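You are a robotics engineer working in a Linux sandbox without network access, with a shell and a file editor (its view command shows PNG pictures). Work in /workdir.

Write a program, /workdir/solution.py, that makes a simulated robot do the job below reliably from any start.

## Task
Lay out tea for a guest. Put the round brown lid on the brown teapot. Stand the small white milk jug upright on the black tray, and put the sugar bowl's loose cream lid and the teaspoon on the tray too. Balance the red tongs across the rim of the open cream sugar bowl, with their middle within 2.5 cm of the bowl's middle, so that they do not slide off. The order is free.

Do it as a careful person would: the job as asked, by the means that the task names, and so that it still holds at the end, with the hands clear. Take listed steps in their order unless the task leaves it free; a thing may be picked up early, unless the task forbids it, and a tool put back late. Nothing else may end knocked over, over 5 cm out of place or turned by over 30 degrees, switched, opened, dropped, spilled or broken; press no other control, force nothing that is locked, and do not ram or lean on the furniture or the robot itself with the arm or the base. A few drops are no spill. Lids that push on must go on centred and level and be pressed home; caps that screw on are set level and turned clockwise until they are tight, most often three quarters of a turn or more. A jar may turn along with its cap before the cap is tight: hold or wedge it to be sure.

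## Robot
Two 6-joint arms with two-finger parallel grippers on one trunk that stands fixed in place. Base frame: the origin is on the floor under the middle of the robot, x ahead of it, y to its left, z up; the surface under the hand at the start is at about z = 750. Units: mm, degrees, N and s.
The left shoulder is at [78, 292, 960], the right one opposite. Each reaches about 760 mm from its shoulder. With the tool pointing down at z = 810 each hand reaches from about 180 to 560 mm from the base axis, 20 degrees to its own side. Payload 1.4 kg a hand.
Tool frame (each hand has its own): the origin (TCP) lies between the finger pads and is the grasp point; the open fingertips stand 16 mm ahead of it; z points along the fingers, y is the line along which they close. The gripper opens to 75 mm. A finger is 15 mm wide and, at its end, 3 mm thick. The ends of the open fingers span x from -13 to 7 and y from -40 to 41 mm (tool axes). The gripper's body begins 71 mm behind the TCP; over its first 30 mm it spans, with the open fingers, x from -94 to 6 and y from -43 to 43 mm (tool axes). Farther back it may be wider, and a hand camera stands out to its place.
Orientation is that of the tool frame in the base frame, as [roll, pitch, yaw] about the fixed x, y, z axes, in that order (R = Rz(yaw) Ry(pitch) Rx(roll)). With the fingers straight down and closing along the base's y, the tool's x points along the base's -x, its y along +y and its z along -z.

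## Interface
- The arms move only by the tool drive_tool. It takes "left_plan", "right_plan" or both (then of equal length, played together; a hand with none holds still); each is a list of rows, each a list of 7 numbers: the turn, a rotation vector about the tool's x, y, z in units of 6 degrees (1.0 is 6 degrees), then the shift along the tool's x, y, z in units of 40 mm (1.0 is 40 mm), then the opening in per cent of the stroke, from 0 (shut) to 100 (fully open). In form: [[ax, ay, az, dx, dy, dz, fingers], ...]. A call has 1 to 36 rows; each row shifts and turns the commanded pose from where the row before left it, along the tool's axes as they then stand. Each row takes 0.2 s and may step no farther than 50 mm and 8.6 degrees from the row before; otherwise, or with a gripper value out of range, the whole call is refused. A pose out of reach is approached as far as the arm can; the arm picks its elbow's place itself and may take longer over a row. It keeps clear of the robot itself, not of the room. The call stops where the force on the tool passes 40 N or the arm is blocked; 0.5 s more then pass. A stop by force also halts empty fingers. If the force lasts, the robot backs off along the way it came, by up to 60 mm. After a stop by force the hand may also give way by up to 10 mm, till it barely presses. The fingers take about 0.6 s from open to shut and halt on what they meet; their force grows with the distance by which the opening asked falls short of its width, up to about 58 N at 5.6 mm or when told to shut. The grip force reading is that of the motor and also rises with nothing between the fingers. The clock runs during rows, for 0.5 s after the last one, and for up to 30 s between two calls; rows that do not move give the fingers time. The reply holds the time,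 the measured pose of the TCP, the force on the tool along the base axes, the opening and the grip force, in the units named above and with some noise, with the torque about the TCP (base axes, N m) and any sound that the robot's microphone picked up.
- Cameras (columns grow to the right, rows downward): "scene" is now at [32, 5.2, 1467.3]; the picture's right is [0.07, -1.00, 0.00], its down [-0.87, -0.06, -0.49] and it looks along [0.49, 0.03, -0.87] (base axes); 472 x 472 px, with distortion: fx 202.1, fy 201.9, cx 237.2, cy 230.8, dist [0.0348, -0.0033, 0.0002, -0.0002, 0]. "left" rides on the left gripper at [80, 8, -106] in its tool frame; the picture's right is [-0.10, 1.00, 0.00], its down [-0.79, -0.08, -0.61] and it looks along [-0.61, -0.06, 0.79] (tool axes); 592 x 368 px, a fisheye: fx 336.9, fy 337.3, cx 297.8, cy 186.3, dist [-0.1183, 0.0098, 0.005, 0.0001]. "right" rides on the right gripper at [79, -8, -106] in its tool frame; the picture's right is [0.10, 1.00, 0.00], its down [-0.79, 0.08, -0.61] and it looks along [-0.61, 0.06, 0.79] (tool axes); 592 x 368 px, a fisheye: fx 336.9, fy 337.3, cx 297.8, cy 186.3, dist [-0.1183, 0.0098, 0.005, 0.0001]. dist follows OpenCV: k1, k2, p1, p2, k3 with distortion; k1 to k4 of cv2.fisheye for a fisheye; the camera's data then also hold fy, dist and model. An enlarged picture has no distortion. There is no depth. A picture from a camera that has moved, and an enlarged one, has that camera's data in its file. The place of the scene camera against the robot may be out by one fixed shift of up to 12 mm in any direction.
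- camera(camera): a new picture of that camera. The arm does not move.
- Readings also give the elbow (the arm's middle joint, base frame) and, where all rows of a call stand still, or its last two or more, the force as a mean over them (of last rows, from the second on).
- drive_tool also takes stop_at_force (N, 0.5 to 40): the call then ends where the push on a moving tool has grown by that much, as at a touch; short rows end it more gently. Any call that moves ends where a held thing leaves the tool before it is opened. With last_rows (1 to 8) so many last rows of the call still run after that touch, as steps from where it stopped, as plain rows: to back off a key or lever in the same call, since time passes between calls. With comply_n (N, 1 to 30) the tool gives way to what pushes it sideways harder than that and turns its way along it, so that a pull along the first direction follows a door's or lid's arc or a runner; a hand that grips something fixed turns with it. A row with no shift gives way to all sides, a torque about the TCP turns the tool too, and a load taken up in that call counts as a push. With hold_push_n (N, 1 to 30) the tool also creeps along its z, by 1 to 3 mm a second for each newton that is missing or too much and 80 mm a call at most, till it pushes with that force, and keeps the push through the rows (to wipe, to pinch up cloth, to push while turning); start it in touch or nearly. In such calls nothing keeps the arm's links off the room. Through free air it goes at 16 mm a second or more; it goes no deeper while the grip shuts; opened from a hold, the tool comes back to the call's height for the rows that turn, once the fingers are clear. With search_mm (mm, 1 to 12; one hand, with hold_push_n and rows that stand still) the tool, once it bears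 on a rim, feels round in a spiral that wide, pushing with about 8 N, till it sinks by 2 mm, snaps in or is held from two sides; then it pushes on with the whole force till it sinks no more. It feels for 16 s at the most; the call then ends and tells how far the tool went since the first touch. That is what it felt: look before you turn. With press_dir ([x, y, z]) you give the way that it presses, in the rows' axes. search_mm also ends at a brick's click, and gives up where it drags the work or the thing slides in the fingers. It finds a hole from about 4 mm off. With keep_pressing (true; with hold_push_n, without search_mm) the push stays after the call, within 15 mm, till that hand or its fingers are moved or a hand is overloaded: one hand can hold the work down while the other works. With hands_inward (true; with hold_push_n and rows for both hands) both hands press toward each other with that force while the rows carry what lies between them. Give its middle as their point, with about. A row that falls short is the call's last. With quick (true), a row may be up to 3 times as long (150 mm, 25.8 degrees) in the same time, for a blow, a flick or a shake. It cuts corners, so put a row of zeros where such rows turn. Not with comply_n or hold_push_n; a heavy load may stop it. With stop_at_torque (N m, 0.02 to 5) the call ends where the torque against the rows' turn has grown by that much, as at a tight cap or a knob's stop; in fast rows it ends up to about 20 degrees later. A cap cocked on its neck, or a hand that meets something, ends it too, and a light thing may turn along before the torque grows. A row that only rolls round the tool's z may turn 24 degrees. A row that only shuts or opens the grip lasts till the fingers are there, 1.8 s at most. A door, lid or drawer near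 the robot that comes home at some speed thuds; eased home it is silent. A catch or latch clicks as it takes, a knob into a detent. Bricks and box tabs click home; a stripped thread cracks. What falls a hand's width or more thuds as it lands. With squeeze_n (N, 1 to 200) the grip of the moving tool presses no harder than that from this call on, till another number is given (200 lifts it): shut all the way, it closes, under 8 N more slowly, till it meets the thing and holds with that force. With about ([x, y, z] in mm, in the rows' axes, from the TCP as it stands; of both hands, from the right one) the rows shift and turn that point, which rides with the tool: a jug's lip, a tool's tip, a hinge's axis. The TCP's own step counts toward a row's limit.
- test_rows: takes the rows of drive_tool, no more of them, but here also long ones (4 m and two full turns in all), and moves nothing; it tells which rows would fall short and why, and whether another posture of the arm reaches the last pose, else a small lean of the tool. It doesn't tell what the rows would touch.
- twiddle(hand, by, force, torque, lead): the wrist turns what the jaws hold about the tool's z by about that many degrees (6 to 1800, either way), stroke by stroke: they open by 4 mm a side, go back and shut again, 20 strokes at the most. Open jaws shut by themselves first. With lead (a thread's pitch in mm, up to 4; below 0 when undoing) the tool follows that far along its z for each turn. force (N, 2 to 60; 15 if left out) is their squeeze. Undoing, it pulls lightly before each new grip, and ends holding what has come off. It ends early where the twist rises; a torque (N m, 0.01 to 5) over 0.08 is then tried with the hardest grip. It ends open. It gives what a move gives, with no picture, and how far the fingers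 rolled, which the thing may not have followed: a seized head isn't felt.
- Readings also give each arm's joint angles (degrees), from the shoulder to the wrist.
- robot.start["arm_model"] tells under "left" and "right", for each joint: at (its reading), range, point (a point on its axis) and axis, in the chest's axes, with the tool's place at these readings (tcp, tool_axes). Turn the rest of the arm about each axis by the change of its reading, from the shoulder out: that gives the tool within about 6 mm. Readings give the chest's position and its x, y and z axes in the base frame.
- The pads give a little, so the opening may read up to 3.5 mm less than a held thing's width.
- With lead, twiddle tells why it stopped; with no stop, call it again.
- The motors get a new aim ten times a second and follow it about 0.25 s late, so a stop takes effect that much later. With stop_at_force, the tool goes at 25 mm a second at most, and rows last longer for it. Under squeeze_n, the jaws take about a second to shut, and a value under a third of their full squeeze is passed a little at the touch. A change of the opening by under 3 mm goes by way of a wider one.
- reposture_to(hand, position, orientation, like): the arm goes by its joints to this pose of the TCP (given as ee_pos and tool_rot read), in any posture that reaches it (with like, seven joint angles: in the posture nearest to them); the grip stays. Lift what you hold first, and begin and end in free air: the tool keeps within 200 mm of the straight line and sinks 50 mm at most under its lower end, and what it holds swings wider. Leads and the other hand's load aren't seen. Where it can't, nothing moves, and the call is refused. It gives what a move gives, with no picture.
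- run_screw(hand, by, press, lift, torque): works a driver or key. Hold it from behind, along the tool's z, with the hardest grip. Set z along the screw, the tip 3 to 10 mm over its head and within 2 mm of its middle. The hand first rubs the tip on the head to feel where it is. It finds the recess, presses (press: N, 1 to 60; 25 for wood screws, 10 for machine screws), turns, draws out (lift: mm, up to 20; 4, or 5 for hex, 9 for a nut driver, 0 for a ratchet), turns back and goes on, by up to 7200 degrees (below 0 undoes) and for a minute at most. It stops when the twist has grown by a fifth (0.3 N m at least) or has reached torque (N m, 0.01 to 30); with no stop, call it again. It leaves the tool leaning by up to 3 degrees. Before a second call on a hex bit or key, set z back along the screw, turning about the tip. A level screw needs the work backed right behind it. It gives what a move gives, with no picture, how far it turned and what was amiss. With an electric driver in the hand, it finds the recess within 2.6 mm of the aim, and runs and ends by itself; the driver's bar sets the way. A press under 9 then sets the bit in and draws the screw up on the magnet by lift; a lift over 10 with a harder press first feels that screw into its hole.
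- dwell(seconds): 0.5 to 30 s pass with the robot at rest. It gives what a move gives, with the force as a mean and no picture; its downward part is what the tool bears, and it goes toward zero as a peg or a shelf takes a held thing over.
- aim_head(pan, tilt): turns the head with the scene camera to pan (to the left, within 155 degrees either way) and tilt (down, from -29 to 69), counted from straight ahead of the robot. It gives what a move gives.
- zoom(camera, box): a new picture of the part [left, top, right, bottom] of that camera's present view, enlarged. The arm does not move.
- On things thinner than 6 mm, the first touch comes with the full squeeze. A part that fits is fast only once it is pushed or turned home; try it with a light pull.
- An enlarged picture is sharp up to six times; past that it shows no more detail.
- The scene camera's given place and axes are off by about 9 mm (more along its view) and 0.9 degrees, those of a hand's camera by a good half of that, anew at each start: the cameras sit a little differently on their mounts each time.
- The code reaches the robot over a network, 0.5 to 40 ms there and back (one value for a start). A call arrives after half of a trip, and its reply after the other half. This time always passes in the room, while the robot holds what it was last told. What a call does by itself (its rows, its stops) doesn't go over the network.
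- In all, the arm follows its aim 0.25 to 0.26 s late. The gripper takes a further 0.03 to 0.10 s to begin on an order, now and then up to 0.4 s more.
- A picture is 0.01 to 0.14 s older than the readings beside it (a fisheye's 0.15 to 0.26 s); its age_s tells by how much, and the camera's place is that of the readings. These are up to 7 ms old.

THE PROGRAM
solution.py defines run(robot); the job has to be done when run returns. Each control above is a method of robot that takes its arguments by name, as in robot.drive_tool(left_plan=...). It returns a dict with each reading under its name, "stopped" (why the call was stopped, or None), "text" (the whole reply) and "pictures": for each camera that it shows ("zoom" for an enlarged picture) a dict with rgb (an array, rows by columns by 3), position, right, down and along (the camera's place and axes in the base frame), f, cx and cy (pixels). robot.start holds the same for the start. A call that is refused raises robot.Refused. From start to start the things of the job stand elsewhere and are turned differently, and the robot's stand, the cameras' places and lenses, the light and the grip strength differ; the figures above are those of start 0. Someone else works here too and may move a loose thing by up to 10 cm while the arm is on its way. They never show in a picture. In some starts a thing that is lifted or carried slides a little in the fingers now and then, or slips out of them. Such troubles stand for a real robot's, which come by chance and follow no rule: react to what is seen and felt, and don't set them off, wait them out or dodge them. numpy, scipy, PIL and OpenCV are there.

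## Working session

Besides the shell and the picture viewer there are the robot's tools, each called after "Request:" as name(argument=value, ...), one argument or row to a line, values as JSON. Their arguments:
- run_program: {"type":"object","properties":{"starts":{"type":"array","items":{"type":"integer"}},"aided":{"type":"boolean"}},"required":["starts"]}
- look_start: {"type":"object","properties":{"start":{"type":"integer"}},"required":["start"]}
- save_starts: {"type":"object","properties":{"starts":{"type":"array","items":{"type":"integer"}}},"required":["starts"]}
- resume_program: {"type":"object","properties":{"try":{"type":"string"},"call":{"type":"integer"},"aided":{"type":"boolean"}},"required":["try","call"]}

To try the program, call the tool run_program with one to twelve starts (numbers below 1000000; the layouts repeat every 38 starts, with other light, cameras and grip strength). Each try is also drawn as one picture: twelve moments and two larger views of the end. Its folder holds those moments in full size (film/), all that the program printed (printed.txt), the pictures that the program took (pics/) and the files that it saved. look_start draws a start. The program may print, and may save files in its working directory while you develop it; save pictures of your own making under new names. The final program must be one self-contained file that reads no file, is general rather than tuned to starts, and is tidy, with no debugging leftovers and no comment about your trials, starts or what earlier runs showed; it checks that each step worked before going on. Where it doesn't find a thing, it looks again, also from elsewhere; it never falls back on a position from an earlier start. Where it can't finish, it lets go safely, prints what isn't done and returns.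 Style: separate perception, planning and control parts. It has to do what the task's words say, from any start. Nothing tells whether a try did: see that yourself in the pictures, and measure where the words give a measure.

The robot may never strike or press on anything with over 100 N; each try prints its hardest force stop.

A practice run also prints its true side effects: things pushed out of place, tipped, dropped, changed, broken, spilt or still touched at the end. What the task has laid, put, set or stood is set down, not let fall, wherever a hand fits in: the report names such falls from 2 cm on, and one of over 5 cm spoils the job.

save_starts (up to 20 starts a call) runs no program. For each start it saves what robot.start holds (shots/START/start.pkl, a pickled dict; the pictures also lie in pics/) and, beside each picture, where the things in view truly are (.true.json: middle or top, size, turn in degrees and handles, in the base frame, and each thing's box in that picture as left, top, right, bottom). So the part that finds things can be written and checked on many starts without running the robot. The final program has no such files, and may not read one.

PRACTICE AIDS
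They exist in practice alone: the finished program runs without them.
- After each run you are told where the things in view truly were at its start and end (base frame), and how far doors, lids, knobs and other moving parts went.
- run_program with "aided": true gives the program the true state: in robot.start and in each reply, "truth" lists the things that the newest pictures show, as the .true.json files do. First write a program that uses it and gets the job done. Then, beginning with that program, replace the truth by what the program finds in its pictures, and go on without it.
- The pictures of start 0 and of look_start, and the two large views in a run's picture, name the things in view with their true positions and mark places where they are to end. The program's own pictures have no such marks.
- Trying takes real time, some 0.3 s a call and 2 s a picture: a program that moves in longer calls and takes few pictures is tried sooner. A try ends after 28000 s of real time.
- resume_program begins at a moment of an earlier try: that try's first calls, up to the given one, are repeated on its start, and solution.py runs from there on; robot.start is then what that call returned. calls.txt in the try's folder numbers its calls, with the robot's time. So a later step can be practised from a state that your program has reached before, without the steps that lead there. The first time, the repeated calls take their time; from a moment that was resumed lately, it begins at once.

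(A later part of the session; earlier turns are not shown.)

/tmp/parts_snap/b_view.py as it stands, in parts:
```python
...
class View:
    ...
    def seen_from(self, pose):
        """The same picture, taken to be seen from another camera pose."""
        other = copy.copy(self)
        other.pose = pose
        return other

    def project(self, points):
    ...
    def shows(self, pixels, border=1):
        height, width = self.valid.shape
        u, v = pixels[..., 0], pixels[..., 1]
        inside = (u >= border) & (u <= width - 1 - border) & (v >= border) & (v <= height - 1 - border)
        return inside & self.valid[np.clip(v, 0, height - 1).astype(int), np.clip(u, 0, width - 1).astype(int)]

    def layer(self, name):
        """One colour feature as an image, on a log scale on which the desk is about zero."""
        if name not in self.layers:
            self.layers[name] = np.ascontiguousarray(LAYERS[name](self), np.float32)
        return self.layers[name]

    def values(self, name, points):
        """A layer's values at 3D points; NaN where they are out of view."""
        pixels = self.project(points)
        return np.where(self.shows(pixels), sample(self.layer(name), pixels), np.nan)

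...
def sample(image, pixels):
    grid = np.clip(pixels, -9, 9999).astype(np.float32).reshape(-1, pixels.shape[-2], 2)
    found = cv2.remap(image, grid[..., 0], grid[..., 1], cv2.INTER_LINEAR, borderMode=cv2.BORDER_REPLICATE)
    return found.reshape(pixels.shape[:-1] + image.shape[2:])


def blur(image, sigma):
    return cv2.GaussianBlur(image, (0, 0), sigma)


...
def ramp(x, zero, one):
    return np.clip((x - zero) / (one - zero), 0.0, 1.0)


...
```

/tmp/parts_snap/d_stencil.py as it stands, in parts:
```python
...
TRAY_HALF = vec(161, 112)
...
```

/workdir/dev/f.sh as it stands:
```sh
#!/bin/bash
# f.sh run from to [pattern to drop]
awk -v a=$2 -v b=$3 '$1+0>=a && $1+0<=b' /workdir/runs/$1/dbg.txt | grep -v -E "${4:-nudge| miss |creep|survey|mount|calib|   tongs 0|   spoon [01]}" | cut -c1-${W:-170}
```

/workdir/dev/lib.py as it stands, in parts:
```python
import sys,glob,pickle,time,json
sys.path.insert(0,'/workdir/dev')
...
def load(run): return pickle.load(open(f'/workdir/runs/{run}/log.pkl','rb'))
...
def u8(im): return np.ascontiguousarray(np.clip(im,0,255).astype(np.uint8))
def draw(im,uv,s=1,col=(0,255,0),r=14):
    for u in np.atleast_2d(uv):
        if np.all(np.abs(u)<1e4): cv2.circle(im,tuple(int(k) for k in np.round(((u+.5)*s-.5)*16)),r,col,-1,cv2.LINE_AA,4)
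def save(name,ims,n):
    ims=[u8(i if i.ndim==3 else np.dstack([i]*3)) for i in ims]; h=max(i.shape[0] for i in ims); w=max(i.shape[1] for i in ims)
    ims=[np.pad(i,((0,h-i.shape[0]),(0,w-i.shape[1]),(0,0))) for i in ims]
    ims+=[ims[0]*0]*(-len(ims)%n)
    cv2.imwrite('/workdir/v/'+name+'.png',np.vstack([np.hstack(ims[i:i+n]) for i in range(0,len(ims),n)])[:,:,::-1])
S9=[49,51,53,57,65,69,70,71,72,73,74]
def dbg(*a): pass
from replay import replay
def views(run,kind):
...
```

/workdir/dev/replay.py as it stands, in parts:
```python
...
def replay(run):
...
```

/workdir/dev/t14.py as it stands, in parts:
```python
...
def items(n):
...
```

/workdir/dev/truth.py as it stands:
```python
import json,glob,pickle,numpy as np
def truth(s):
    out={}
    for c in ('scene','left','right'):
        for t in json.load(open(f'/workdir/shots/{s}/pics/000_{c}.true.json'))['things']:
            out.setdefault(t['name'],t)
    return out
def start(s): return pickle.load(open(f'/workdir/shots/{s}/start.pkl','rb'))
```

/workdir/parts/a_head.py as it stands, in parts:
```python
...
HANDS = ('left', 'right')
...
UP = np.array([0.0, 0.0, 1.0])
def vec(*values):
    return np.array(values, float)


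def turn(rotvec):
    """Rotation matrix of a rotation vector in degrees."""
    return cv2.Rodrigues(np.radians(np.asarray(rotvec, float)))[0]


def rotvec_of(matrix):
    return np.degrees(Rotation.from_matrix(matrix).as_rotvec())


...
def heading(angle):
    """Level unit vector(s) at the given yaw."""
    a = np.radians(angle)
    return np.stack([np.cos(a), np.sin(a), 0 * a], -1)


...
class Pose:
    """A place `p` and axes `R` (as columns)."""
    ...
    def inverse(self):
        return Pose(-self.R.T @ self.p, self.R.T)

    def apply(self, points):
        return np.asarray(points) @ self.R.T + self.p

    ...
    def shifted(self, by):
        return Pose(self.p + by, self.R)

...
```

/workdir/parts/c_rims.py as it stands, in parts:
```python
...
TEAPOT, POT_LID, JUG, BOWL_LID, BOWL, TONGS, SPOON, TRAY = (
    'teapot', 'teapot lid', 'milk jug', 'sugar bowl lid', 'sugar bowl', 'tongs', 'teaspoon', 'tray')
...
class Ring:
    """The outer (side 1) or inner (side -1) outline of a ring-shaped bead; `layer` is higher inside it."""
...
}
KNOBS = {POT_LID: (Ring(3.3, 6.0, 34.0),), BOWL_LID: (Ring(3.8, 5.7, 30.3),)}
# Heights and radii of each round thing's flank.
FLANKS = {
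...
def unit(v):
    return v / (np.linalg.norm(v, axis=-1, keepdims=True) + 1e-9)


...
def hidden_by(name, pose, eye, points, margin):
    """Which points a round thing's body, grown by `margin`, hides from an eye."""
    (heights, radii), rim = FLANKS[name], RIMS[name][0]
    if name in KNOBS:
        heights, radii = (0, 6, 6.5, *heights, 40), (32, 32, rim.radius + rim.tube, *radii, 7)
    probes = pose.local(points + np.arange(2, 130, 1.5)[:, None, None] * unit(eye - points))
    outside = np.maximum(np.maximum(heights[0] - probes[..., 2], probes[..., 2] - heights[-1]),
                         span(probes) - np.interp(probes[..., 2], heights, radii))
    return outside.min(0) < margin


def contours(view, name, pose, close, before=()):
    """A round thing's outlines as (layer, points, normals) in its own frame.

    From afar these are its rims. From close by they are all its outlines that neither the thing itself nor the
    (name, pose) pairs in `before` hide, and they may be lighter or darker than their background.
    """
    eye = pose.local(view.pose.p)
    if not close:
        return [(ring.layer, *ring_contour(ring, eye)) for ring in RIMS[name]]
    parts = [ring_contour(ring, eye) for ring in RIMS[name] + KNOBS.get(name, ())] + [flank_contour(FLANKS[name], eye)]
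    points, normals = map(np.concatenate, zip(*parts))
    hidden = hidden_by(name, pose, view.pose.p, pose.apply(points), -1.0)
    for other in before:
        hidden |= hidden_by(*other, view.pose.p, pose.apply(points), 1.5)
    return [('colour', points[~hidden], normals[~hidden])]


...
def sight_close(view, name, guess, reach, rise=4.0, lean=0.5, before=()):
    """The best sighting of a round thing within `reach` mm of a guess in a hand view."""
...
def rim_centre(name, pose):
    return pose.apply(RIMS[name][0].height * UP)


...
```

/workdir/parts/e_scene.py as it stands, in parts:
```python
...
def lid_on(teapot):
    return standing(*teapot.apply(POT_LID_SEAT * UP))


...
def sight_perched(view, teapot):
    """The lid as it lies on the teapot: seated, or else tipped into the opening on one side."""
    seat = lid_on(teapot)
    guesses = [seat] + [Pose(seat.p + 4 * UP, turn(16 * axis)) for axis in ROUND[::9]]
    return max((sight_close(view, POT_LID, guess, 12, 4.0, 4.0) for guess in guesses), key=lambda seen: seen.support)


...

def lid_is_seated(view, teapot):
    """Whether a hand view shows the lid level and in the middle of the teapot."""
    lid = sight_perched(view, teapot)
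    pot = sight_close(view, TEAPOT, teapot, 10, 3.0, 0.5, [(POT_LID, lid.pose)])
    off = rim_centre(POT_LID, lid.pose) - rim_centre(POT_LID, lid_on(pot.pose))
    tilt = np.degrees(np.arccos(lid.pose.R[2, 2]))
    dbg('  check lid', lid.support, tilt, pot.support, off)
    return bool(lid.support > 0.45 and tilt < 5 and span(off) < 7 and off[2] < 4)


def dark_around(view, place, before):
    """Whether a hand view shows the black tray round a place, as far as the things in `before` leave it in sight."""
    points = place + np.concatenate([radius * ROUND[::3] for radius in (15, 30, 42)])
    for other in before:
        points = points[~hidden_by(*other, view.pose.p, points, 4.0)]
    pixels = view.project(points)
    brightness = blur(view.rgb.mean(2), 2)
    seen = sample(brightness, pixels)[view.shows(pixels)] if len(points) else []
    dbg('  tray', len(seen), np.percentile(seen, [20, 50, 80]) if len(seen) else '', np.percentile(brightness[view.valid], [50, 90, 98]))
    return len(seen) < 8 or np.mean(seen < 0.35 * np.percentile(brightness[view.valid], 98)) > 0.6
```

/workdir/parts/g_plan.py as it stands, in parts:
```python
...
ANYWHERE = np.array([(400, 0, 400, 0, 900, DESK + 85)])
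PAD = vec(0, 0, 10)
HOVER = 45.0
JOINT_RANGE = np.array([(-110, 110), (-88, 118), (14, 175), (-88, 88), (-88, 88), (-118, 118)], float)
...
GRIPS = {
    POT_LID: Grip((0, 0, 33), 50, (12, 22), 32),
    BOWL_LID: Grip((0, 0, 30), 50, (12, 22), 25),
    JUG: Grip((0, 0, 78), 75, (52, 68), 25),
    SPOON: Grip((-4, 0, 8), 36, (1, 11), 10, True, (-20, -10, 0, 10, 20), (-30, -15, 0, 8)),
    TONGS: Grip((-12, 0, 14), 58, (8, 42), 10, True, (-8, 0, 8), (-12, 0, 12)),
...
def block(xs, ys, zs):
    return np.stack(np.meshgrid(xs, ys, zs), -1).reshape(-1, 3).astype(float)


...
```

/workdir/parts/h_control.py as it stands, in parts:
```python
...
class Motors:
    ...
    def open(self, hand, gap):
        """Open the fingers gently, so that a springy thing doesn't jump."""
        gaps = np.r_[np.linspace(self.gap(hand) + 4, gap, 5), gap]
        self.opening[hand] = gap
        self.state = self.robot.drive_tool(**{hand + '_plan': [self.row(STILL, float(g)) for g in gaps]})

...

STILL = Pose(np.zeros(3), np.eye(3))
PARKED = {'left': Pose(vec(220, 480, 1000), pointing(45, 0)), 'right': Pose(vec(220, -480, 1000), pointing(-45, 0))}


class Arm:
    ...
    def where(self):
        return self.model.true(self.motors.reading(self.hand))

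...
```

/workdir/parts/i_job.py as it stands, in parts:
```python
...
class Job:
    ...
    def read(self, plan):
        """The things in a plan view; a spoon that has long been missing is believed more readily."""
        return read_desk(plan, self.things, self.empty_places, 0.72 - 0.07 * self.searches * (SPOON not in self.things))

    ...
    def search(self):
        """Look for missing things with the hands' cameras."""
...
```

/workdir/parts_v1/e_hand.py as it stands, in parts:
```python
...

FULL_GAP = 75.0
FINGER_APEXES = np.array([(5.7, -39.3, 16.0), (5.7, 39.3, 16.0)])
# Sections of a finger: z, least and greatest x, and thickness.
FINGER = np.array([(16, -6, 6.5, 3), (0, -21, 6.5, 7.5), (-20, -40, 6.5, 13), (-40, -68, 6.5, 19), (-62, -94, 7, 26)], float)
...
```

```bash
cd /workdir && cat > dev/t30.py <<'E'
import re,sys,glob,numpy as np
from collections import defaultdict
D=defaultdict(list)
for f in sys.argv[1:]:
    name=None; seq=[]; held=False
    for l in open(f):
        if 'MOVE' in l: name=' '.join(l.split('MOVE')[1].split()[:2]); held=False
        if ' gap ' in l: held=True
        m=re.search(r'nudge \[(.*?)\] \[(.*?)\] (\S+)',l)
        if m: seq.append((*map(float,m[1].split()),*map(float,m[2].split()),float(m[3])))
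        elif 'touch' in l or 'lid above' in l:
            s=np.array(seq); t=float(l.split()[-1])
            k=len(s)
            while k>0 and s[k-1,6] in (4.0,3.0): k-=1
            s=s[k:]
            free=s[-s[:,2]>t+6]
            if len(free): D[name].append((free[:,5].max(),s[-1,5],np.hypot(free[:,3],free[:,4]).max(),np.hypot(s[-1,3],s[-1,4])))
            seq=[]
for n,v in D.items():
    v=np.array(v); print(n,'\n  free max',v[:,0].round(0),'\n  last',v[:,1].round(0),'\n  lat free',v[:,2].round(0),'\n  lat last',v[:,3].round(0))
E
python3 dev/t30.py runs/018*/dbg.txt
```

```text
teapot lid 
  free max [ 5.  4.  5.  3. -0.  6.  1.  1. -5.  4. -9.] 
  last [ 7.  9.  8.  3.  1.  7.  5.  4. -0.  5. -5.] 
  lat free [2. 3. 3. 4. 2. 2. 5. 2. 4. 2. 3.] 
  lat last [0. 2. 2. 3. 3. 2. 0. 4. 3. 1. 2.]
sugar bowl 
  free max [6. 5. 3. 5. 2. 6. 4. 5. 5.] 
  last [11. 11.  5. 13.  6.  9.  9.  5.  3.] 
  lat free [5. 3. 6. 4. 7. 5. 5. 3. 4.] 
  lat last [2. 2. 2. 5. 1. 1. 4. 3. 4.]
teaspoon right 
  free max [4. 4. 6. 4. 5. 3. 4. 4.] 
  last [ 8.  5. 10.  4.  7.  6.  8.  4.] 
  lat free [3. 3. 4. 2. 3. 3. 3. 4.] 
  lat last [1. 2. 3. 1. 4. 3. 4. 1.]
tongs left 
  free max [5. 2. 1. 2. 2. 1. 1. 1. 1.] 
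  last [11.  6.  4.  6.  3.  4.  4.  9.  5.] 
  lat free [2. 2. 2. 5. 2. 3. 3. 3. 4.] 
  lat last [5. 3. 2. 2. 2. 6. 1. 3. 2.]
milk jug 
  free max [-6. -1. -1. -0. -7. -2. -0. -2. -3. -3.] 
  last [ 3.  4.  2.  2. -6.  2.  6.  1. -1.  1.] 
  lat free [11.  8.  7.  9. 10.  8.  8.  8.  7.  8.] 
  lat last [4. 5. 4. 7. 7. 6. 5. 4. 5. 4.]
```

```bash
cd /workdir && grep "  held" runs/018*/dbg.txt | awk '$5<0.56' | cut -c6-140; python3 - <<'E'
import sys; sys.path.insert(0,'dev')
from lib import *
L=load('018_start8')
print(L[370][1].keys()); print(L[370][1]['text'][:1500])
E
```

```text
018_start15/dbg.txt:333 323.4   held 61.3 0.55 [-2.13 -1.07  5.06] tilt [-0.92 -3.87  1.1 ]
018_start15/dbg.txt:336 330.2   held 61.3 0.5 [-1.34 -3.32  4.1 ] tilt [-0.58 -0.56  0.63]
018_start15/dbg.txt:400 389.9   held 59.8 0.49 [-3.88  0.29 15.44] tilt [ 0.58  0.48 -0.21]
018_start19/dbg.txt:326 309.6   held 59.7 0.54 [-2.28 -0.6  12.92] tilt [-1.58  1.46  0.58]
018_start19/dbg.txt:329 316.5   held 59.7 0.52 [ 2.9  -1.11 10.64] tilt [-0.09 -0.5   0.05]
018_start28/dbg.txt:288 283.7   held 61.1 0.5 [-0.85  0.33  9.33] tilt [ 0.03 -0.88 -0.03]
018_start8/dbg.txt:308 313.9   held 62.2 0.4 [-5.77  1.1   9.26] tilt [ 0.72  0.15 -0.5 ]
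018_start8/dbg.txt:311 320.9   held 61.9 0.29 [-5.39  0.22  6.03] tilt [ 0.13  0.33 -0.09]
dict_keys(['stopped', 'text', 'time_s', 'left_ee_pos', 'left_tool_rot', 'left_wrist_force', 'left_torque', 'left_finger_gap', 'left_gripper_force', 'left_joint angles', 'left_elbow', 'right_ee_pos', 'right_tool_rot', 'right_wrist_force', 'right_torque', 'right_finger_gap', 'right_gripper_force', 'right_joint angles', 'right_elbow', "left joints allow a turn about the tool's z of", 'chest position', 'chest axes', 'head pan, tilt', 'truth', 'pictures', 'args'])
time_s: 377.1
left_ee_pos: [321.7, 232.7, 865.4]
left_tool_rot: [178.9, 8.8, 163.0]
left_wrist_force: [4.1, -0.8, -1.1]
left_torque: [0.05, -0.01, 0.04]
left_finger_gap: 13.9
left_gripper_force: 28.8
left_joint angles: [15.2, 6.8, 0.0, 123.5, 40.9, 90.8, -1.8]
left_elbow: [109.9, 287.1, 1222.1]
right_ee_pos: [220.5, -480.0, 1001.0]
right_tool_rot: [179.9, 0.3, 135.2]
right_wrist_force: [-0.6, 1.3, -2.5]
right_torque: [0.0, -0.01, 0.01]
right_finger_gap: 74.8
right_gripper_force: 0.1
right_joint angles: [-47.8, 2.6, 0.0, 97.1, 79.9, 89.9, -3.0]
right_elbow: [81.9, -324.1, 1224.0]
left joints allow a turn about the tool's z of: [120.0, -120.0]
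chest position: [-0.1, 0.0, 960.2]
chest axes: [[1.0, 0.0, 0.0], [0.0, 1.0, 0.0], [0.0, 0.0, 1.0]]
head pan, tilt: [8.1, 56.0]
```

```bash
cd /workdir && cat > dev/t31.py <<'E'
from lib import *
# true tilt of a thing over the calls
name=sys.argv[1]
for run in sys.argv[2:]:
    L=load(run); out=[]
    for i,(k,d) in enumerate(L):
        t=[t for t in d.get('truth') or [] if t['name']==name and 'centre' in t]
        if t and k=='drive_tool' and any(d[h+'_gripper_force']>10 and np.linalg.norm(vec(*d[h+'_ee_pos'])-t[0]['centre'])<70 for h in HANDS): out.append('%s%d/%d'%('|' if max(len(v) for v in d['args'].values() if isinstance(v,list))>5 else '',t[0]['centre'][2]-800,t[0].get('tilt') or 0))
    print(run,' '.join(out))
E
python3 dev/t31.py 'milk jug' 018_start{5,6,7,8,15,19,25,28}; W=150 dev/f.sh 018_start15 300 410 | grep -v TRUE
```

```text
018_start5 0/0 0/0 0/0 4/2 15/1 16/1 18/1 18/1 19/1 21/1 24/1 |49/2 51/3 59/2 61/2 |32/1 28/1 25/1 23/1 14/0 14/0 11/1 8/1 5/1 2/1 0/0 0/0 0/0 0/0 0/0 0/1 8/1 12/1 18/0 16/0 16/1 21/0 27/0 |48/3 49/2 46/1 43/1 38/1 35/1 31/1 27/1 23/1 19/1 15/1 10/2 8/1 6/1 6/1 6/1 6/1
018_start6 1/2 1/2 6/2 7/2 14/2 15/2 17/3 22/2 31/2 |54/1 52/1 48/0 45/1 41/1 35/1 33/1 28/1 25/1 21/1 17/1 13/1 9/1 6/1 5/0 5/1 5/1
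018_start7 0/0 0/0 1/2 13/1 18/1 17/1 20/1 23/1 |42/4 42/1 38/1 35/1 31/1 27/1 22/1 19/1 15/2 11/2 7/2 5/1 5/1 5/1
018_start8 0/0 0/0 0/1 1/5 8/5 13/5 14/5 16/5 20/5 22/5 |50/7 50/8 49/9 44/9 40/9 37/9 32/10 27/9 24/10 19/10 16/9 12/9 8/9 6/9 6/7 6/5 6/5
018_start15 0/0 0/0 0/1 0/2 0/2 1/3 7/2 8/1 9/1 17/1 16/1 24/1 24/1 |40/8 43/6 42/5 40/5 35/5 31/5 26/5 22/5 18/5 13/5 10/5 7/5 3/5 1/5 1/5 1/4 1/4 1/4 0/0 0/0 1/2 6/1 10/1 15/1 20/1 24/1 |48/5 43/6 40/7 39/7 35/7 32/8 31/8 27/8 23/8 21/8 14/7 14/8 10/8 10/8 10/7 10/7
018_start19 0/0 0/0 1/2 6/1 8/1 14/1 19/3 18/2 |46/3 47/4 43/4 40/4 37/4 33/4 29/4 24/4 18/4 16/4 13/4 8/4 8/4 8/4 8/4
018_start25 0/0 0/1 2/2 7/1 11/1 11/1 20/1 21/1 |42/3 43/2 38/2 37/2 32/1 30/1 25/1 22/1 19/1 13/1 9/1 6/1 6/1 6/1 6/1
018_start28 0/0 0/0 0/0 5/3 11/2 8/2 6/2 9/2 17/1 21/0 24/0 |50/4 48/2 47/1 44/1 40/1 35/1 32/1 27/1 23/1 18/1 15/1 11/1 7/1 6/1 5/1 5/1
300 287.4 MOVE milk jug left 7.49 False 50.0 [673.79  63.93 834.43] [420.  30. 750.]
304 300.9   locate milk jug 0.86 [-2.42 -6.31  0.83] [-0.01  0.01]
310 305.4   locate milk jug 0.66 [-0.36 -1.42  0.5 ] [-0.01  0.02]
318 311.6 pad at [-0.56 -0.08  9.66] 751.34
319 312.9 gap 61.3
333 323.4   held 61.3 0.55 [-2.13 -1.07  5.06] tilt [-0.92 -3.87  1.1 ]
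333 323.4 carry 1.7 [420.  30. 750.] 0.0
336 330.2   held 61.3 0.5 [-1.34 -3.32  4.1 ] tilt [-0.58 -0.56  0.63]
352 342.3   touch 7.45
370 353.4 MOVE milk jug right 3.75 True 20.0 [426.35  26.14 837.4 ] [ 435.62 -303.56  755.  ]
373 365.1   locate milk jug 0.76 [-0.75 -2.11 -0.81] [-0.02  0.01]
379 369.3   locate milk jug 0.7 [ 0.67 -1.66  1.07] [-0.02  0.01]
387 375.4 pad at [ 1.48  0.67 11.47] 750.26
388 376.8 gap 60.1
397 382.9   held 60.1 0.64 [ 2.1   0.22 13.86] tilt [ 0.07 -0.21 -0.03]
397 382.9 carry 3.14 [ 435.62 -303.56  755.  ] 20.01
400 389.9   held 59.8 0.49 [-3.88  0.29 15.44] tilt [ 0.58  0.48 -0.21]
400 389.9   tray 21 [ 8.34 21.04 28.78] [ 85.6  186.56 207.2 ]
```

```bash
cd /workdir && cat dev/replay.py; ls runs/018_start8 | head -20
```

```text
"""replay a run's own solution.py on its log; collects hand views and plan views -> /tmp/rp_RUN.pkl"""
import sys,os,pickle,types,numpy as np
def replay(run):
    f=f'/tmp/rp_{run}.pkl'
    if os.path.exists(f): return pickle.load(open(f,'rb'))
    L=pickle.load(open(f'/workdir/runs/{run}/log.pkl','rb')); src=open(f'/workdir/runs/{run}/solution.py').read()
    src=src[:src.index('import pickle, time, traceback')]
    m=types.ModuleType('sol'); sys.modules['sol']=m; m.dbg=lambda *a:None; exec(compile(src,'sol','exec'),m.__dict__)
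    class Fake:
        i=0; start=L[0][1]; Refused=type('Refused',(Exception,),{})
        def __getattr__(s,n):
            def call(**kw):
                s.i+=1; assert L[s.i][0]==n,(s.i,n,L[s.i][0]); return L[s.i][1]
            return call
    F=Fake(); out=[]; pp=lambda p:(p.p,p.R)
    if hasattr(m,'Worker'):
        look=m.Worker.look
        def look2(w,hand):
            v=look(w,hand); out.append(dict(i=F.i,kind='hand',hand=hand,pose=pp(v.pose),tool=pp(w.where(hand)),mount=pp(w.models[hand].mount),gap=w.arms.gap(hand),things={n:pp(p) for n,p in w.things.items()},truth=L[F.i][1].get('truth'))); return v
        m.Worker.look=look2
        plan=m.Worker.plan_picture
        def plan2(w):
            i=F.i+1; v=plan(w); out.append(dict(i=i,kind='plan',head=w.head.copy(),things={n:pp(p) for n,p in w.things.items()},truth=L[i][1].get('truth'))); return v
        m.Worker.plan_picture=plan2
    else:
        J=[]; init=m.Job.__init__
        def init2(j,r): init(j,r); J.append(j)
        m.Job.__init__=init2; look=m.Cameras.look; desk=m.Cameras.desk
        def look2(c,arm):
            v=look(c,arm); out.append(dict(i=F.i,kind='hand',hand=arm.hand,pose=pp(v.pose),tool=pp(arm.where()),mount=pp(arm.model.mount),gap=c.motors.gap(arm.hand),things={n:pp(p) for n,p in J[0].things.items()},truth=L[F.i][1].get('truth'),load=arm.load,held=arm.held and pp(arm.held))); return v
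        def desk2(c):
            i=F.i+1; v=desk(c); out.append(dict(i=i,kind='plan',head=c.head.copy(),things={n:pp(p) for n,p in J[0].things.items()},truth=L[i][1].get('truth'))); return v
        m.Cameras.look=look2; m.Cameras.desk=desk2
    try: m.run(F)
    except Exception as e: print('replay ended',repr(e))
    pickle.dump(out,open(f,'wb')); return out
calls.txt
dbg.txt
film
film.png
log.pkl
pics
printed.txt
solution.py
```

```bash
cd /workdir && time (for p in "5 6 7 8" "15 19 25 28"; do (for s in $p; do python3 -c "
import sys; sys.path.insert(0,'dev')
from replay import replay
print($s,len(replay('018_start$s')))"; done) & done; wait)
```

```text
Tea is laid out.
15 34
Moving the sugar bowl lid: something is in its place.
Moving the milk jug: the tray is not where it was.
Tea is laid out.
5 43
The teapot lid did not stay in its place.
Tea is laid out.
19 36
The teapot lid did not stay in its place.
Moving the sugar bowl lid: the sugar bowl lid is not where it was.
Moving the sugar bowl lid: the sugar bowl lid is not in the hand (0 mm between the fingers).
Tea is laid out.
6 38
Moving the teapot lid: the teapot lid is not in the hand (0 mm between the fingers).
Moving the teapot lid: the teapot lid is not where it was.
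The teapot lid did not stay in its place.
Tea is laid out.
25 39
Tea is laid out.
7 29
The teapot lid did not stay in its place.
Moving the tongs: the tongs is not in the hand (0 mm between the fingers).
Tea is laid out.
28 36
Moving the sugar bowl lid: the sugar bowl lid is not where it was.
Moving the tongs: the left hand met something.
Tea is laid out.
8 38
real	3m17.380s
user	6m21.506s
sys	0m6.962s
```

```bash
cd /workdir && cat > dev/t32.py <<'E'
from lib import *
def pivoted(held, angle):
    R = turn([0, angle, 0])
    return Pose(PAD - R @ PAD, R) @ held
ims=[]
for s in (5,6,7,8,15,19,25,28):
    for o in views('018_start%d'%s,'hand'):
        if o['load']!=sys.argv[1]: continue
        n=o['load']; held=Pose(*o['held']); tool=o['tool']; v=o['view']
        t=[t for t in o['truth'] if t['name']==n][0]
        t0=time.time()
        R=[sight_close(v,n,tool@pivoted(held,a),8,4.0,5.0) for a in (0,-9,9,-18,18)]
        b=max(R,key=lambda r:r.support)
        tl=lambda r:np.degrees(np.arccos(r.pose.R[2,2]))
        print(s,o['i'],'true',t.get('tilt'),'est %.1f'%tl(b),vec(*[r.support for r in R]),vec(*map(tl,R)).round(0),(tool.inverse()@b.pose).apply(GRIPS[n].point).round(0),'%.1fs'%(time.time()-t0))
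        if b.support<0.6:
            im=u8((v.rgb/255)**.7*255); draw(im,v.project(b.pose.apply(contours(v,n,b.pose,True)[0][1])),r=10); ims.append(im[:330,130:470])
if ims: save('a',ims,4)
E
python3 dev/t32.py 'milk jug'
```

```text
5 321 true 1 est 6.5 [0.58 0.58 0.43 0.37 0.38] [ 1.  6.  9. 17. 18.] [-7.  0. 14.] 0.2s
5 324 true 2 est 2.4 [0.67 0.61 0.45 0.43 0.46] [ 2.  5. 10. 15. 21.] [-0. -1.  7.] 0.2s
5 330 true 1 est 5.8 [0.53 0.55 0.4  0.36 0.4 ] [ 1.  6. 11. 17. 18.] [-8.  2. 16.] 0.2s
5 387 true 0 est 6.2 [0.54 0.58 0.5  0.36 0.4 ] [ 1.  6.  9. 17. 19.] [-6.  0. 14.] 0.2s
5 390 true 3 est 1.0 [0.78 0.61 0.54 0.37 0.43] [ 1.  4. 10. 16. 21.] [1. 0. 7.] 0.2s
6 373 true 2 est 1.0 [0.61 0.5  0.37 0.38 0.33] [ 1.  7. 10. 19. 18.] [-2.  5. 11.] 0.2s
6 376 true 2 est 2.2 [0.72 0.67 0.5  0.48 0.37] [ 2.  3. 11. 14. 20.] [-1.  5. 10.] 0.2s
7 263 true 1 est 1.6 [0.7  0.58 0.57 0.46 0.63] [ 2.  5. 11. 16. 18.] [ 0.  0. 10.] 0.2s
7 266 true 3 est 3.8 [0.7  0.58 0.53 0.52 0.65] [ 4.  4. 11. 13. 19.] [ 1. -0. 10.] 0.2s
8 308 true 5 est 8.7 [0.4  0.56 0.4  0.31 0.28] [ 2.  9. 10. 16. 19.] [-2.  0.  9.] 0.2s
8 311 true 7 est 5.8 [0.29 0.52 0.32 0.51 0.22] [ 3.  6. 12. 13. 20.] [0. 1. 5.] 0.2s
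15 333 true 1 est 8.2 [0.51 0.6  0.46 0.46 0.49] [ 3.  8.  5. 18. 15.] [-3. -2.  7.] 0.2s
15 336 true 8 est 3.3 [0.5  0.45 0.41 0.35 0.45] [ 3.  3. 11. 14. 12.] [-6. -1.  8.] 0.2s
15 397 true 1 est 3.9 [0.73 0.75 0.59 0.49 0.44] [ 2.  4.  9. 14. 19.] [ 3.  0. 11.] 0.2s
15 400 true 5 est 6.3 [0.44 0.72 0.54 0.58 0.36] [ 1.  6. 10. 14. 19.] [ 3.  0. 12.] 0.2s
19 326 true 2 est 6.5 [0.49 0.56 0.5  0.51 0.41] [ 1.  7.  9. 15. 19.] [ 6. -0.  7.] 0.2s
19 329 true 3 est 7.1 [0.51 0.65 0.54 0.57 0.46] [ 1.  7. 11. 13. 19.] [ 7. -0.  7.] 0.2s
25 376 true 1 est 1.4 [0.62 0.54 0.55 0.37 0.54] [ 1.  6. 10. 17. 20.] [-2.  1.  9.] 0.2s
25 379 true 3 est 1.4 [0.72 0.7  0.52 0.58 0.69] [ 1.  4. 10. 15. 22.] [-1.  1. 12.] 0.2s
28 288 true 0 est 1.1 [0.49 0.42 0.27 0.32 0.31] [ 1. 10.  6. 18. 15.] [-1.  1.  9.] 0.2s
28 291 true 4 est 3.5 [0.63 0.5  0.39 0.47 0.5 ] [ 4.  5. 10. 13. 27.] [-7.  3. 15.] 0.2s
```

View /workdir/v/a.png

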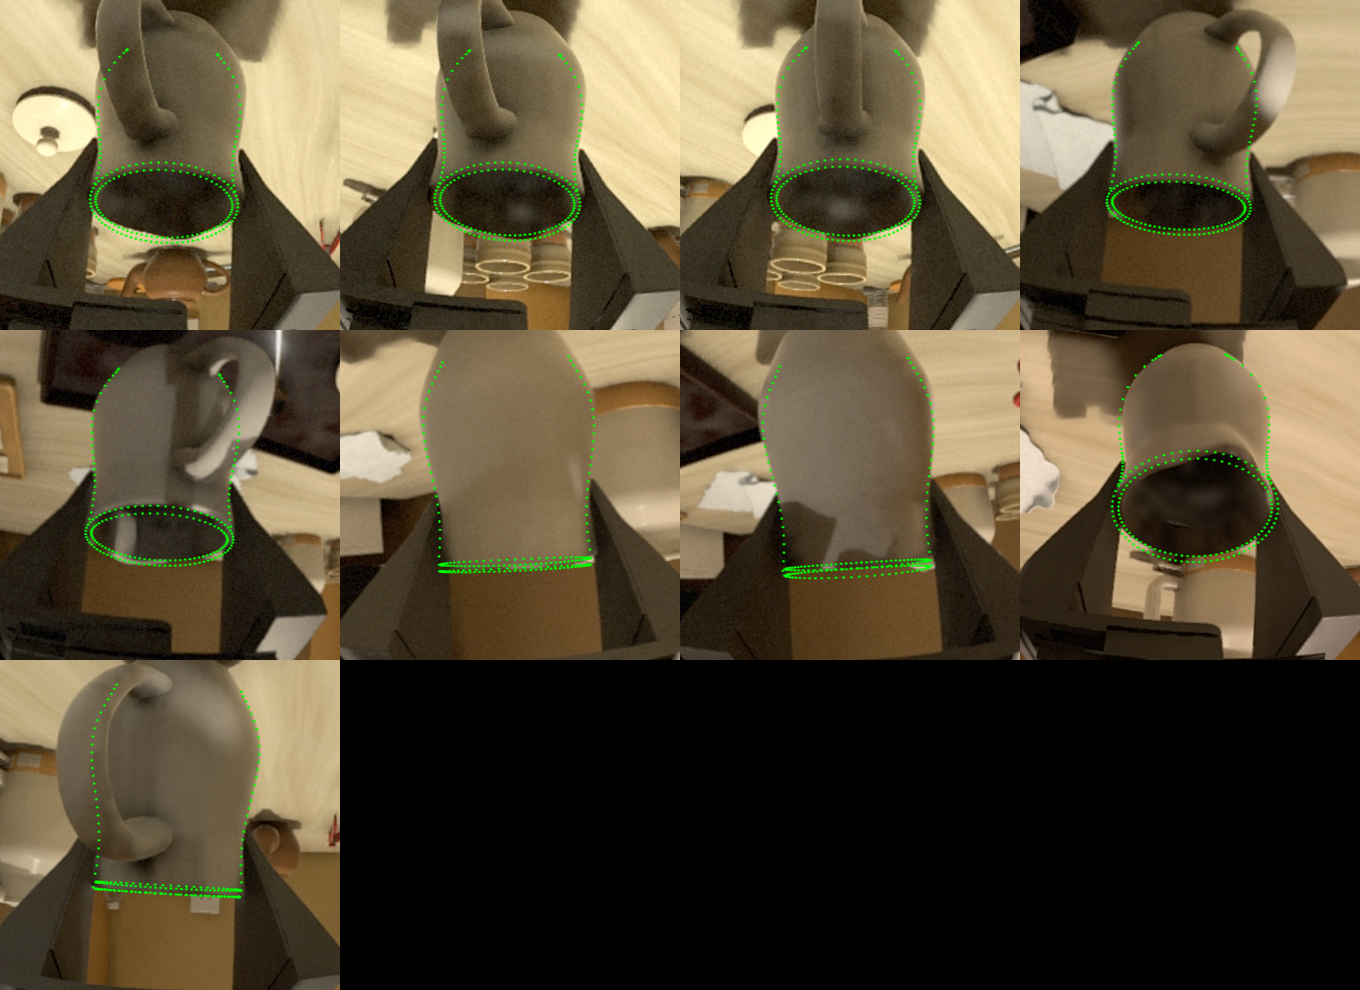

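```bash
cd /workdir && python3 - <<'E'
import re
p='parts/c_rims.py'; s=open(p).read()
s=s.replace("""KNOBS = {POT_LID: (Ring(3.3, 6.0, 34.0),), BOWL_LID: (Ring(3.8, 5.7, 30.3),)}
""","""LIDS = (POT_LID, BOWL_LID)
# The lids' knobs and the jug's foot.
BEADS = {POT_LID: (Ring(3.3, 6.0, 34.0),), BOWL_LID: (Ring(3.8, 5.7, 30.3),), JUG: (Ring(25.0, 4.0, 4.0),)}
""")
s=s.replace("if name in KNOBS:","if name in LIDS:").replace("KNOBS.get(name, ())","BEADS.get(name, ())")
open(p,'w').write(s)
p='parts/g_plan.py'; s=open(p).read(); s=s.replace("name in KNOBS","name in LIDS"); open(p,'w').write(s)
E
cat > dev/t33.py <<'E'
from lib import *
def pivoted(held, angle):
    R = turn([0, angle, 0])
    return Pose(PAD - R @ PAD, R) @ held
O=[(s,o) for s in (5,6,7,8,15,19,25,28) for o in views('018_start%d'%s,'hand') if o['load']==JUG]
tl=lambda r:np.degrees(np.arccos(r.pose.R[2,2]))
true=vec(*[[t for t in o['truth'] if t['name']==JUG][0].get('tilt') for s,o in O]); print(true)
for ring in [(22,4,4),(24,4,4),(26,4,4),(28,3,3),(27,2,2),(29,2,2)]:
    BEADS[JUG]=(Ring(*ring),)
    B=[max((sight_close(o['view'],JUG,o['tool']@pivoted(Pose(*o['held']),a),8,4.0,5.0) for a in (0,-8,8)),key=lambda r:r.support) for s,o in O]
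    e=vec(*map(tl,B)); print(ring,'%.3f'%np.mean([b.support for b in B]),'%.1f'%np.sqrt(np.mean((e-true)**2)),e.round(0))
    if ring==(26,4,4):
        ims=[]
        for (s,o),b in list(zip(O,B))[::2][:8]:
            v=o['view']; im=u8((v.rgb/255)**.7*255); draw(im,v.project(b.pose.apply(contours(v,JUG,b.pose,True)[0][1])),r=10); ims.append(im[:300,130:470])
        save('a',ims,4)
E
python3 dev/t33.py
```

```text
[1. 2. 1. 0. 3. 2. 2. 1. 3. 5. 7. 1. 8. 1. 5. 2. 3. 1. 3. 0. 4.]
(22, 4, 4) 0.628 2.8 [5. 2. 5. 4. 1. 1. 2. 2. 4. 7. 6. 8. 3. 4. 6. 6. 6. 1. 1. 1. 3.]
(24, 4, 4) 0.611 3.5 [5. 3. 6. 6. 1. 1. 3. 2. 4. 7. 6. 8. 3. 1. 6. 6. 6. 9. 2. 1. 6.]
(26, 4, 4) 0.620 2.7 [1. 2. 5. 6. 1. 1. 2. 1. 4. 7. 6. 8. 3. 0. 6. 5. 6. 1. 2. 1. 4.]
(28, 3, 3) 0.616 2.4 [1. 0. 1. 0. 1. 1. 2. 1. 2. 8. 6. 8. 3. 1. 8. 5. 4. 1. 5. 2. 4.]
(27, 2, 2) 0.613 2.9 [6. 2. 5. 6. 1. 1. 2. 1. 4. 7. 6. 8. 3. 1. 6. 5. 6. 2. 2. 1. 3.]
(29, 2, 2) 0.612 2.4 [1. 1. 0. 0. 1. 0. 2. 0. 2. 8. 6. 8. 3. 2. 7. 6. 4. 1. 5. 1. 4.]
```

View /workdir/v/a.png

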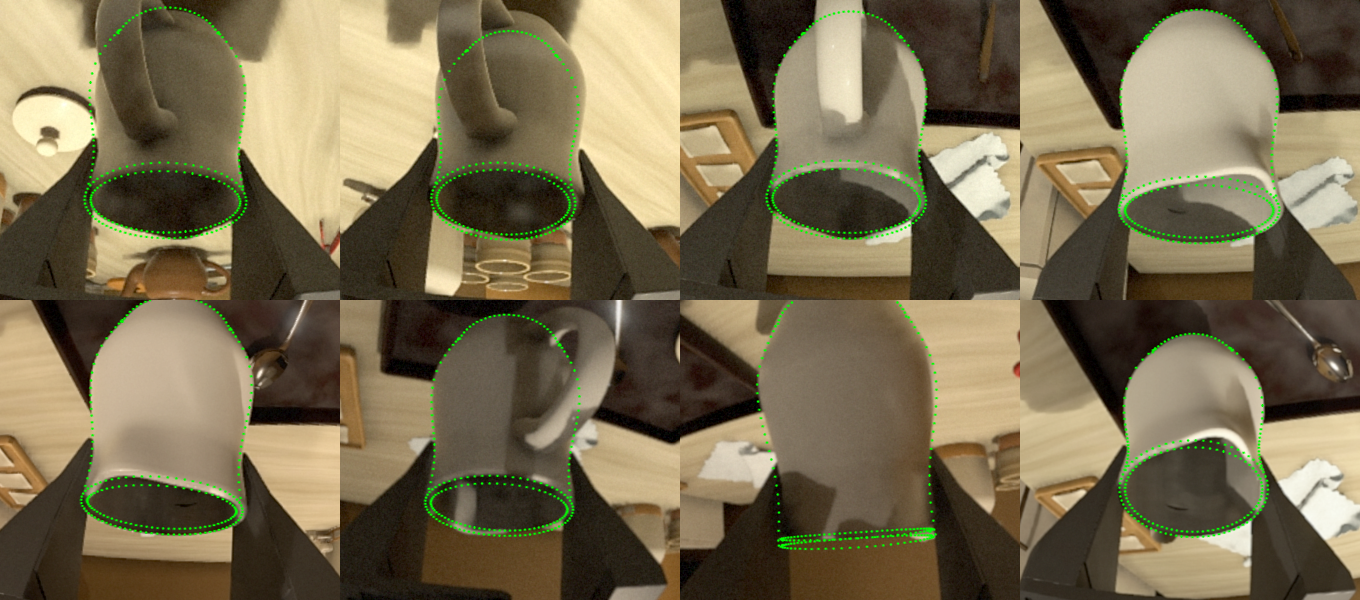

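```bash
cd /workdir && python3 - <<'E'
def sub(p,a,b):
    s=open(p).read(); assert s.count(a)==1,(p,a,s.count(a)); open(p,'w').write(s.replace(a,b))
sub('parts/c_rims.py','Ring(25.0, 4.0, 4.0)','Ring(28.0, 3.0, 3.0)')
sub('parts/g_plan.py','PAD = vec(0, 0, 10)\n','')
sub('parts/e_hand.py','FULL_GAP = 75.0\n','FULL_GAP = 75.0\nPAD = vec(0, 0, 10)\n')
s=open('parts/e_scene.py').read()
s=s[:s.index('def lid_is_seated')]+'''def lid_is_seated(view, teapot):
    """Whether a hand view shows the lid level and, across the line of sight, where it sits on the teapot."""
    lid = sight_perched(view, teapot)
    pot = sight_close(view, TEAPOT, teapot, 10, 3.0, 0.5, [(POT_LID, lid.pose)])
    centre = rim_centre(POT_LID, lid.pose)
    off = np.cross(centre - rim_centre(POT_LID, lid_on(pot.pose)), unit(centre - view.pose.p))
    tilt = np.degrees(np.arccos(lid.pose.R[2, 2]))
    dbg('  check lid', lid.support, tilt, pot.support, np.linalg.norm(off))
    return bool(lid.support > 0.45 and tilt < 5 and np.linalg.norm(off) < 6)


def tray_is_at(view, tray, before):
    """Whether each side of the tray that a hand view shows past the things in `before` is where it is expected."""
    brightness = blur(view.rgb.mean(2), 2)
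    for outward in heading(vec(0, 90, 180, 270)):
        edge = (outward + np.linspace(-0.8, 0.8, 17)[:, None] * np.cross(UP, outward)) * [*TRAY_HALF, 0]
        probes = tray.apply(edge + vec(-20 * outward + 10 * UP, 20 * outward, 20 * outward + 20 * UP)[:, None])
        pixels = view.project(probes)
        shown = view.shows(pixels).all(0)
        for other in before:
            shown &= ~hidden_by(*other, view.pose.p, probes.reshape(-1, 3), 4.0).reshape(3, -1).any(0)
        inside, *outside = sample(brightness, pixels)[:, shown]
        dbg('  tray', shown.sum(), np.sum(np.max(outside, 0) > 1.5 * inside + 8))
        if shown.sum() > 4 and np.mean(np.max(outside, 0) > 1.5 * inside + 8) < 0.3:
            return False
    return True


# ---- Things in the hand; their poses are in tool axes ----

def pivoted(held, angle):
    """A held thing's pose once it has turned between the pads."""
    R = turn([0, angle, 0])
    return Pose(PAD - R @ PAD, R) @ held


def round_in_hand(view, name, held):
    """How a round thing sits in the hand now, or None if the view, taken in tool axes, doesn't tell."""
    sightings = {angle: sight_close(view, name, pivoted(held, angle), 10, 5.0, 5.0) for angle in range(-24, 25, 8)}
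    seen = sightings[max(sightings, key=lambda angle: sightings[angle].support - 0.005 * abs(angle))]
    dbg('  held', seen.support, seen.pose.apply(GRIPS[name].point), 'tilt', rotvec_of(seen.pose.R @ held.R.T))
    return seen.pose if seen.support > 0.45 else None


def tongs_in_hand(view, first, held):
    """How the squeezed tongs sit in the hand now, given the view and their pose from when they were grasped; or None."""
    points = held.apply(block(np.arange(-100, 101, 2), np.arange(-15, 16, 2), [22]))
    red = first.values('scarlet', points)
    points, red = points[np.isfinite(red)], red[np.isfinite(red)]
    best = np.zeros(3)
    for step in (4, 1):
        slides = best + step * block(np.arange(-9, 10), np.arange(-3, 4), np.arange(-3, 4))
        misfit = vec(*[np.nansum(np.abs(view.values('scarlet', pivoted(STILL, a).apply(points) + [x, 0, z]) - red))
                       for a, x, z in slides]) / (red.sum() + 1)
        best = slides[np.argmin(misfit + (slides**2) @ [2e-5, 2e-4, 2e-4])]
    dbg('  held', best, misfit.min())
    return pivoted(held, best[0]).shifted(vec(best[1], 0, best[2])) if misfit.min() < 0.9 else None
'''
open('parts/e_scene.py','w').write(s)
sub('parts/h_control.py','STILL = Pose(np.zeros(3), np.eye(3))\n','')
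open('parts/a_head.py','a').write('\n\nSTILL = Pose(np.zeros(3), np.eye(3))\n')
E
cat > dev/t34.py <<'E'
from lib import *
def dbg(*a): print(*a,end=' ')
for s in (5,6,7,8,15,19,25,28):
    first=None
    for o in views('018_start%d'%s,'hand'):
        if o['load']!=TONGS: first=None; continue
        v=o['view'].seen_from(o['tool'].inverse()@o['view'].pose); held=Pose(*o['held'])
        t=[t for t in o['truth'] if t['name']==TONGS][0]
        if first is None: first=v; continue
        t0=time.time(); print(s,o['i'],end=' '); h=tongs_in_hand(v,first,held)
        if h:
            P=o['tool']@h; print('est tilt %.1f true %s'%(np.degrees(np.arccos(P.R[2,2])),t.get('tilt')),P.apply(vec(-3,0,15))-t['centre'],'%.1fs'%(time.time()-t0))
        else: print()
E
python3 dev/t34.py
```

```text
5 518 est tilt 19.8 true 1 [ 6.04 -9.94 11.83] 0.2s
6 440 est tilt 40.9 true 6 [10.25 -5.56 -5.1 ] 0.2s
7 324 est tilt 0.5 true 2 [-6.69 -6.27  4.03] 0.2s
8 372 est tilt 30.4 true 21 [11.05 -2.53 10.39] 0.2s
8 388 est tilt 15.5 true 2 [12.11  9.21 10.25] 0.2s
8 444 est tilt 36.0 true 0 [17.44 -3.27  8.16] 0.2s
15 270 est tilt 26.8 true 9 [11.97 -5.43 13.17] 0.2s
19 389 est tilt 41.4 true 1 [48.49 -6.41  6.21] 0.2s
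25 439 est tilt 6.5 true 4 [-15.82   4.63   3.23] 0.2s
28 395 est tilt 0.3 true 1 [10.24 -9.13  1.21] 0.2s
```

```bash
cd /workdir && cat > dev/t35.py <<'E'
from lib import *
ims=[]
for s in (5,6,7,8,15,19,25,28):
    for o in views('018_start%d'%s,'hand'):
        if o['load']!=TONGS: continue
        v=o['view'].seen_from(o['tool'].inverse()@o['view'].pose); held=Pose(*o['held'])
        t=[t for t in o['truth'] if t['name']==TONGS][0]
        g=np.stack(np.meshgrid(np.arange(-110,110,.5),np.arange(-16,16,.6),[22]),-1)[:,:,0]
        px=v.project(held.apply(g)); ok=v.shows(px)
        a=(sample(v.rgb,px)/255)**.6*255*np.where(ok,1,.5)[...,None]
        b=np.dstack([sample(v.layer('red'),px).clip(0,1.5)*170]*3); b[~ok]=(0,0,120)
        im=u8(np.hstack([a,b])); cv2.putText(im,'%d %d t%s'%(s,o['i'],t.get('tilt')),(0,12),0,.45,(0,255,255)); ims.append(im)
save('a',ims,1)
E
python3 dev/t35.py
```

```text
(no output)
```

View /workdir/v/a.png

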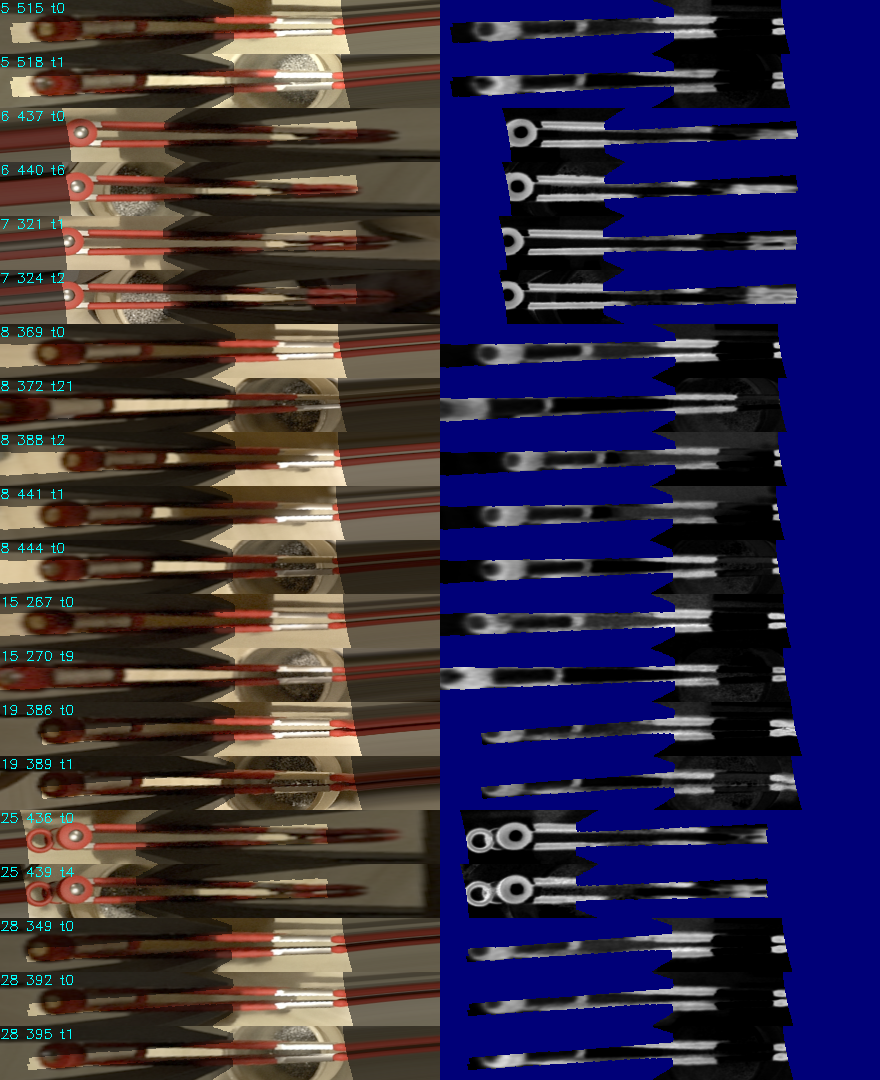

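```bash
cd /workdir && python3 - <<'E'
s=open('parts/e_scene.py').read()
s=s[:s.index('def tongs_in_hand')]+'''def tongs_in_hand(view, first, held):
    """How the squeezed tongs sit in the hand now, given the view and their pose from when they were grasped; or None."""
    def red_along(view, pose):
        pixels = view.project(pose.apply(strip))
        red = ramp(sample(view.layer('red'), pixels).max(0), 0.4, 0.75)
        return np.where(pixels[..., 1].min(0) > 0, red, np.nan)

    def slid(angle, x, z):
        return pivoted(held, angle).shifted(vec(x, 0, z))

    strip = block(np.arange(-120, 121, 1.5), np.arange(-12, 13, 2), [18]).reshape(13, -1, 3)
    red, best = red_along(first, held), np.zeros(3)
    for step in (3, 1):
        slides = best + step * block(np.arange(-12, 13), np.arange(-4, 5), np.arange(-2, 4))
        misfits = vec(*[np.nanmean((red_along(view, slid(*slide)) - red) ** 2) for slide in slides])
        best = slides[np.argmin(misfits + slides**2 @ [2e-5, 1e-4, 2e-4])]
    dbg('  held', best, misfits.min())
    return slid(*best) if misfits.min() < 0.15 else None
'''
open('parts/e_scene.py','w').write(s)
E
sed -i 's/^def dbg(\*a): pass/def dbg(*a):\n    if os.environ.get("D"): print(*[round(float(x),3) if isinstance(x,(float,np.floating)) else x for x in a],end=" ")/; s/^import sys,glob/import os,sys,glob/' dev/lib.py; sed -i '2d' dev/t34.py; D=1 python3 dev/t34.py
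```

```text
5 518   held [ 1.  0. -2.] 0.044 est tilt 1.2 true 1 [ 5.97 -9.91  2.26] 0.4s
6 440   held [4. 1. 3.] 0.053 est tilt 4.9 true 6 [ 2.22 -0.18 -1.15] 0.4s
7 324   held [-2. -1.  1.] 0.025 est tilt 1.0 true 2 [-6.08 -7.24  2.26] 0.4s
8 372   held [-11.   6.  -2.] 0.048 est tilt 10.4 true 21 [ 5.35 -1.03 11.46] 0.4s
8 388   held [3. 2. 1.] 0.02 est tilt 2.5 true 2 [9.38 7.85 0.3 ] 0.4s
8 444   held [ 1.  0. -2.] 0.026 est tilt 1.0 true 0 [13.31 -2.19  2.04] 0.4s
15 270   held [-5.  1. -1.] 0.064 est tilt 4.8 true 9 [12.21 -5.56  2.44] 0.4s
19 389   held [ 0.  1. -1.] 0.015 est tilt 0.4 true 1 [29.28 -8.33  0.36] 0.4s
25 439   held [ 5.  3. -2.] 0.006 est tilt 5.5 true 4 [-15.87   4.68   4.59] 0.4s
28 395   held [-1. -1.  2.] 0.09 est tilt 0.8 true 1 [11.66 -9.64 -1.73] 0.4s
```

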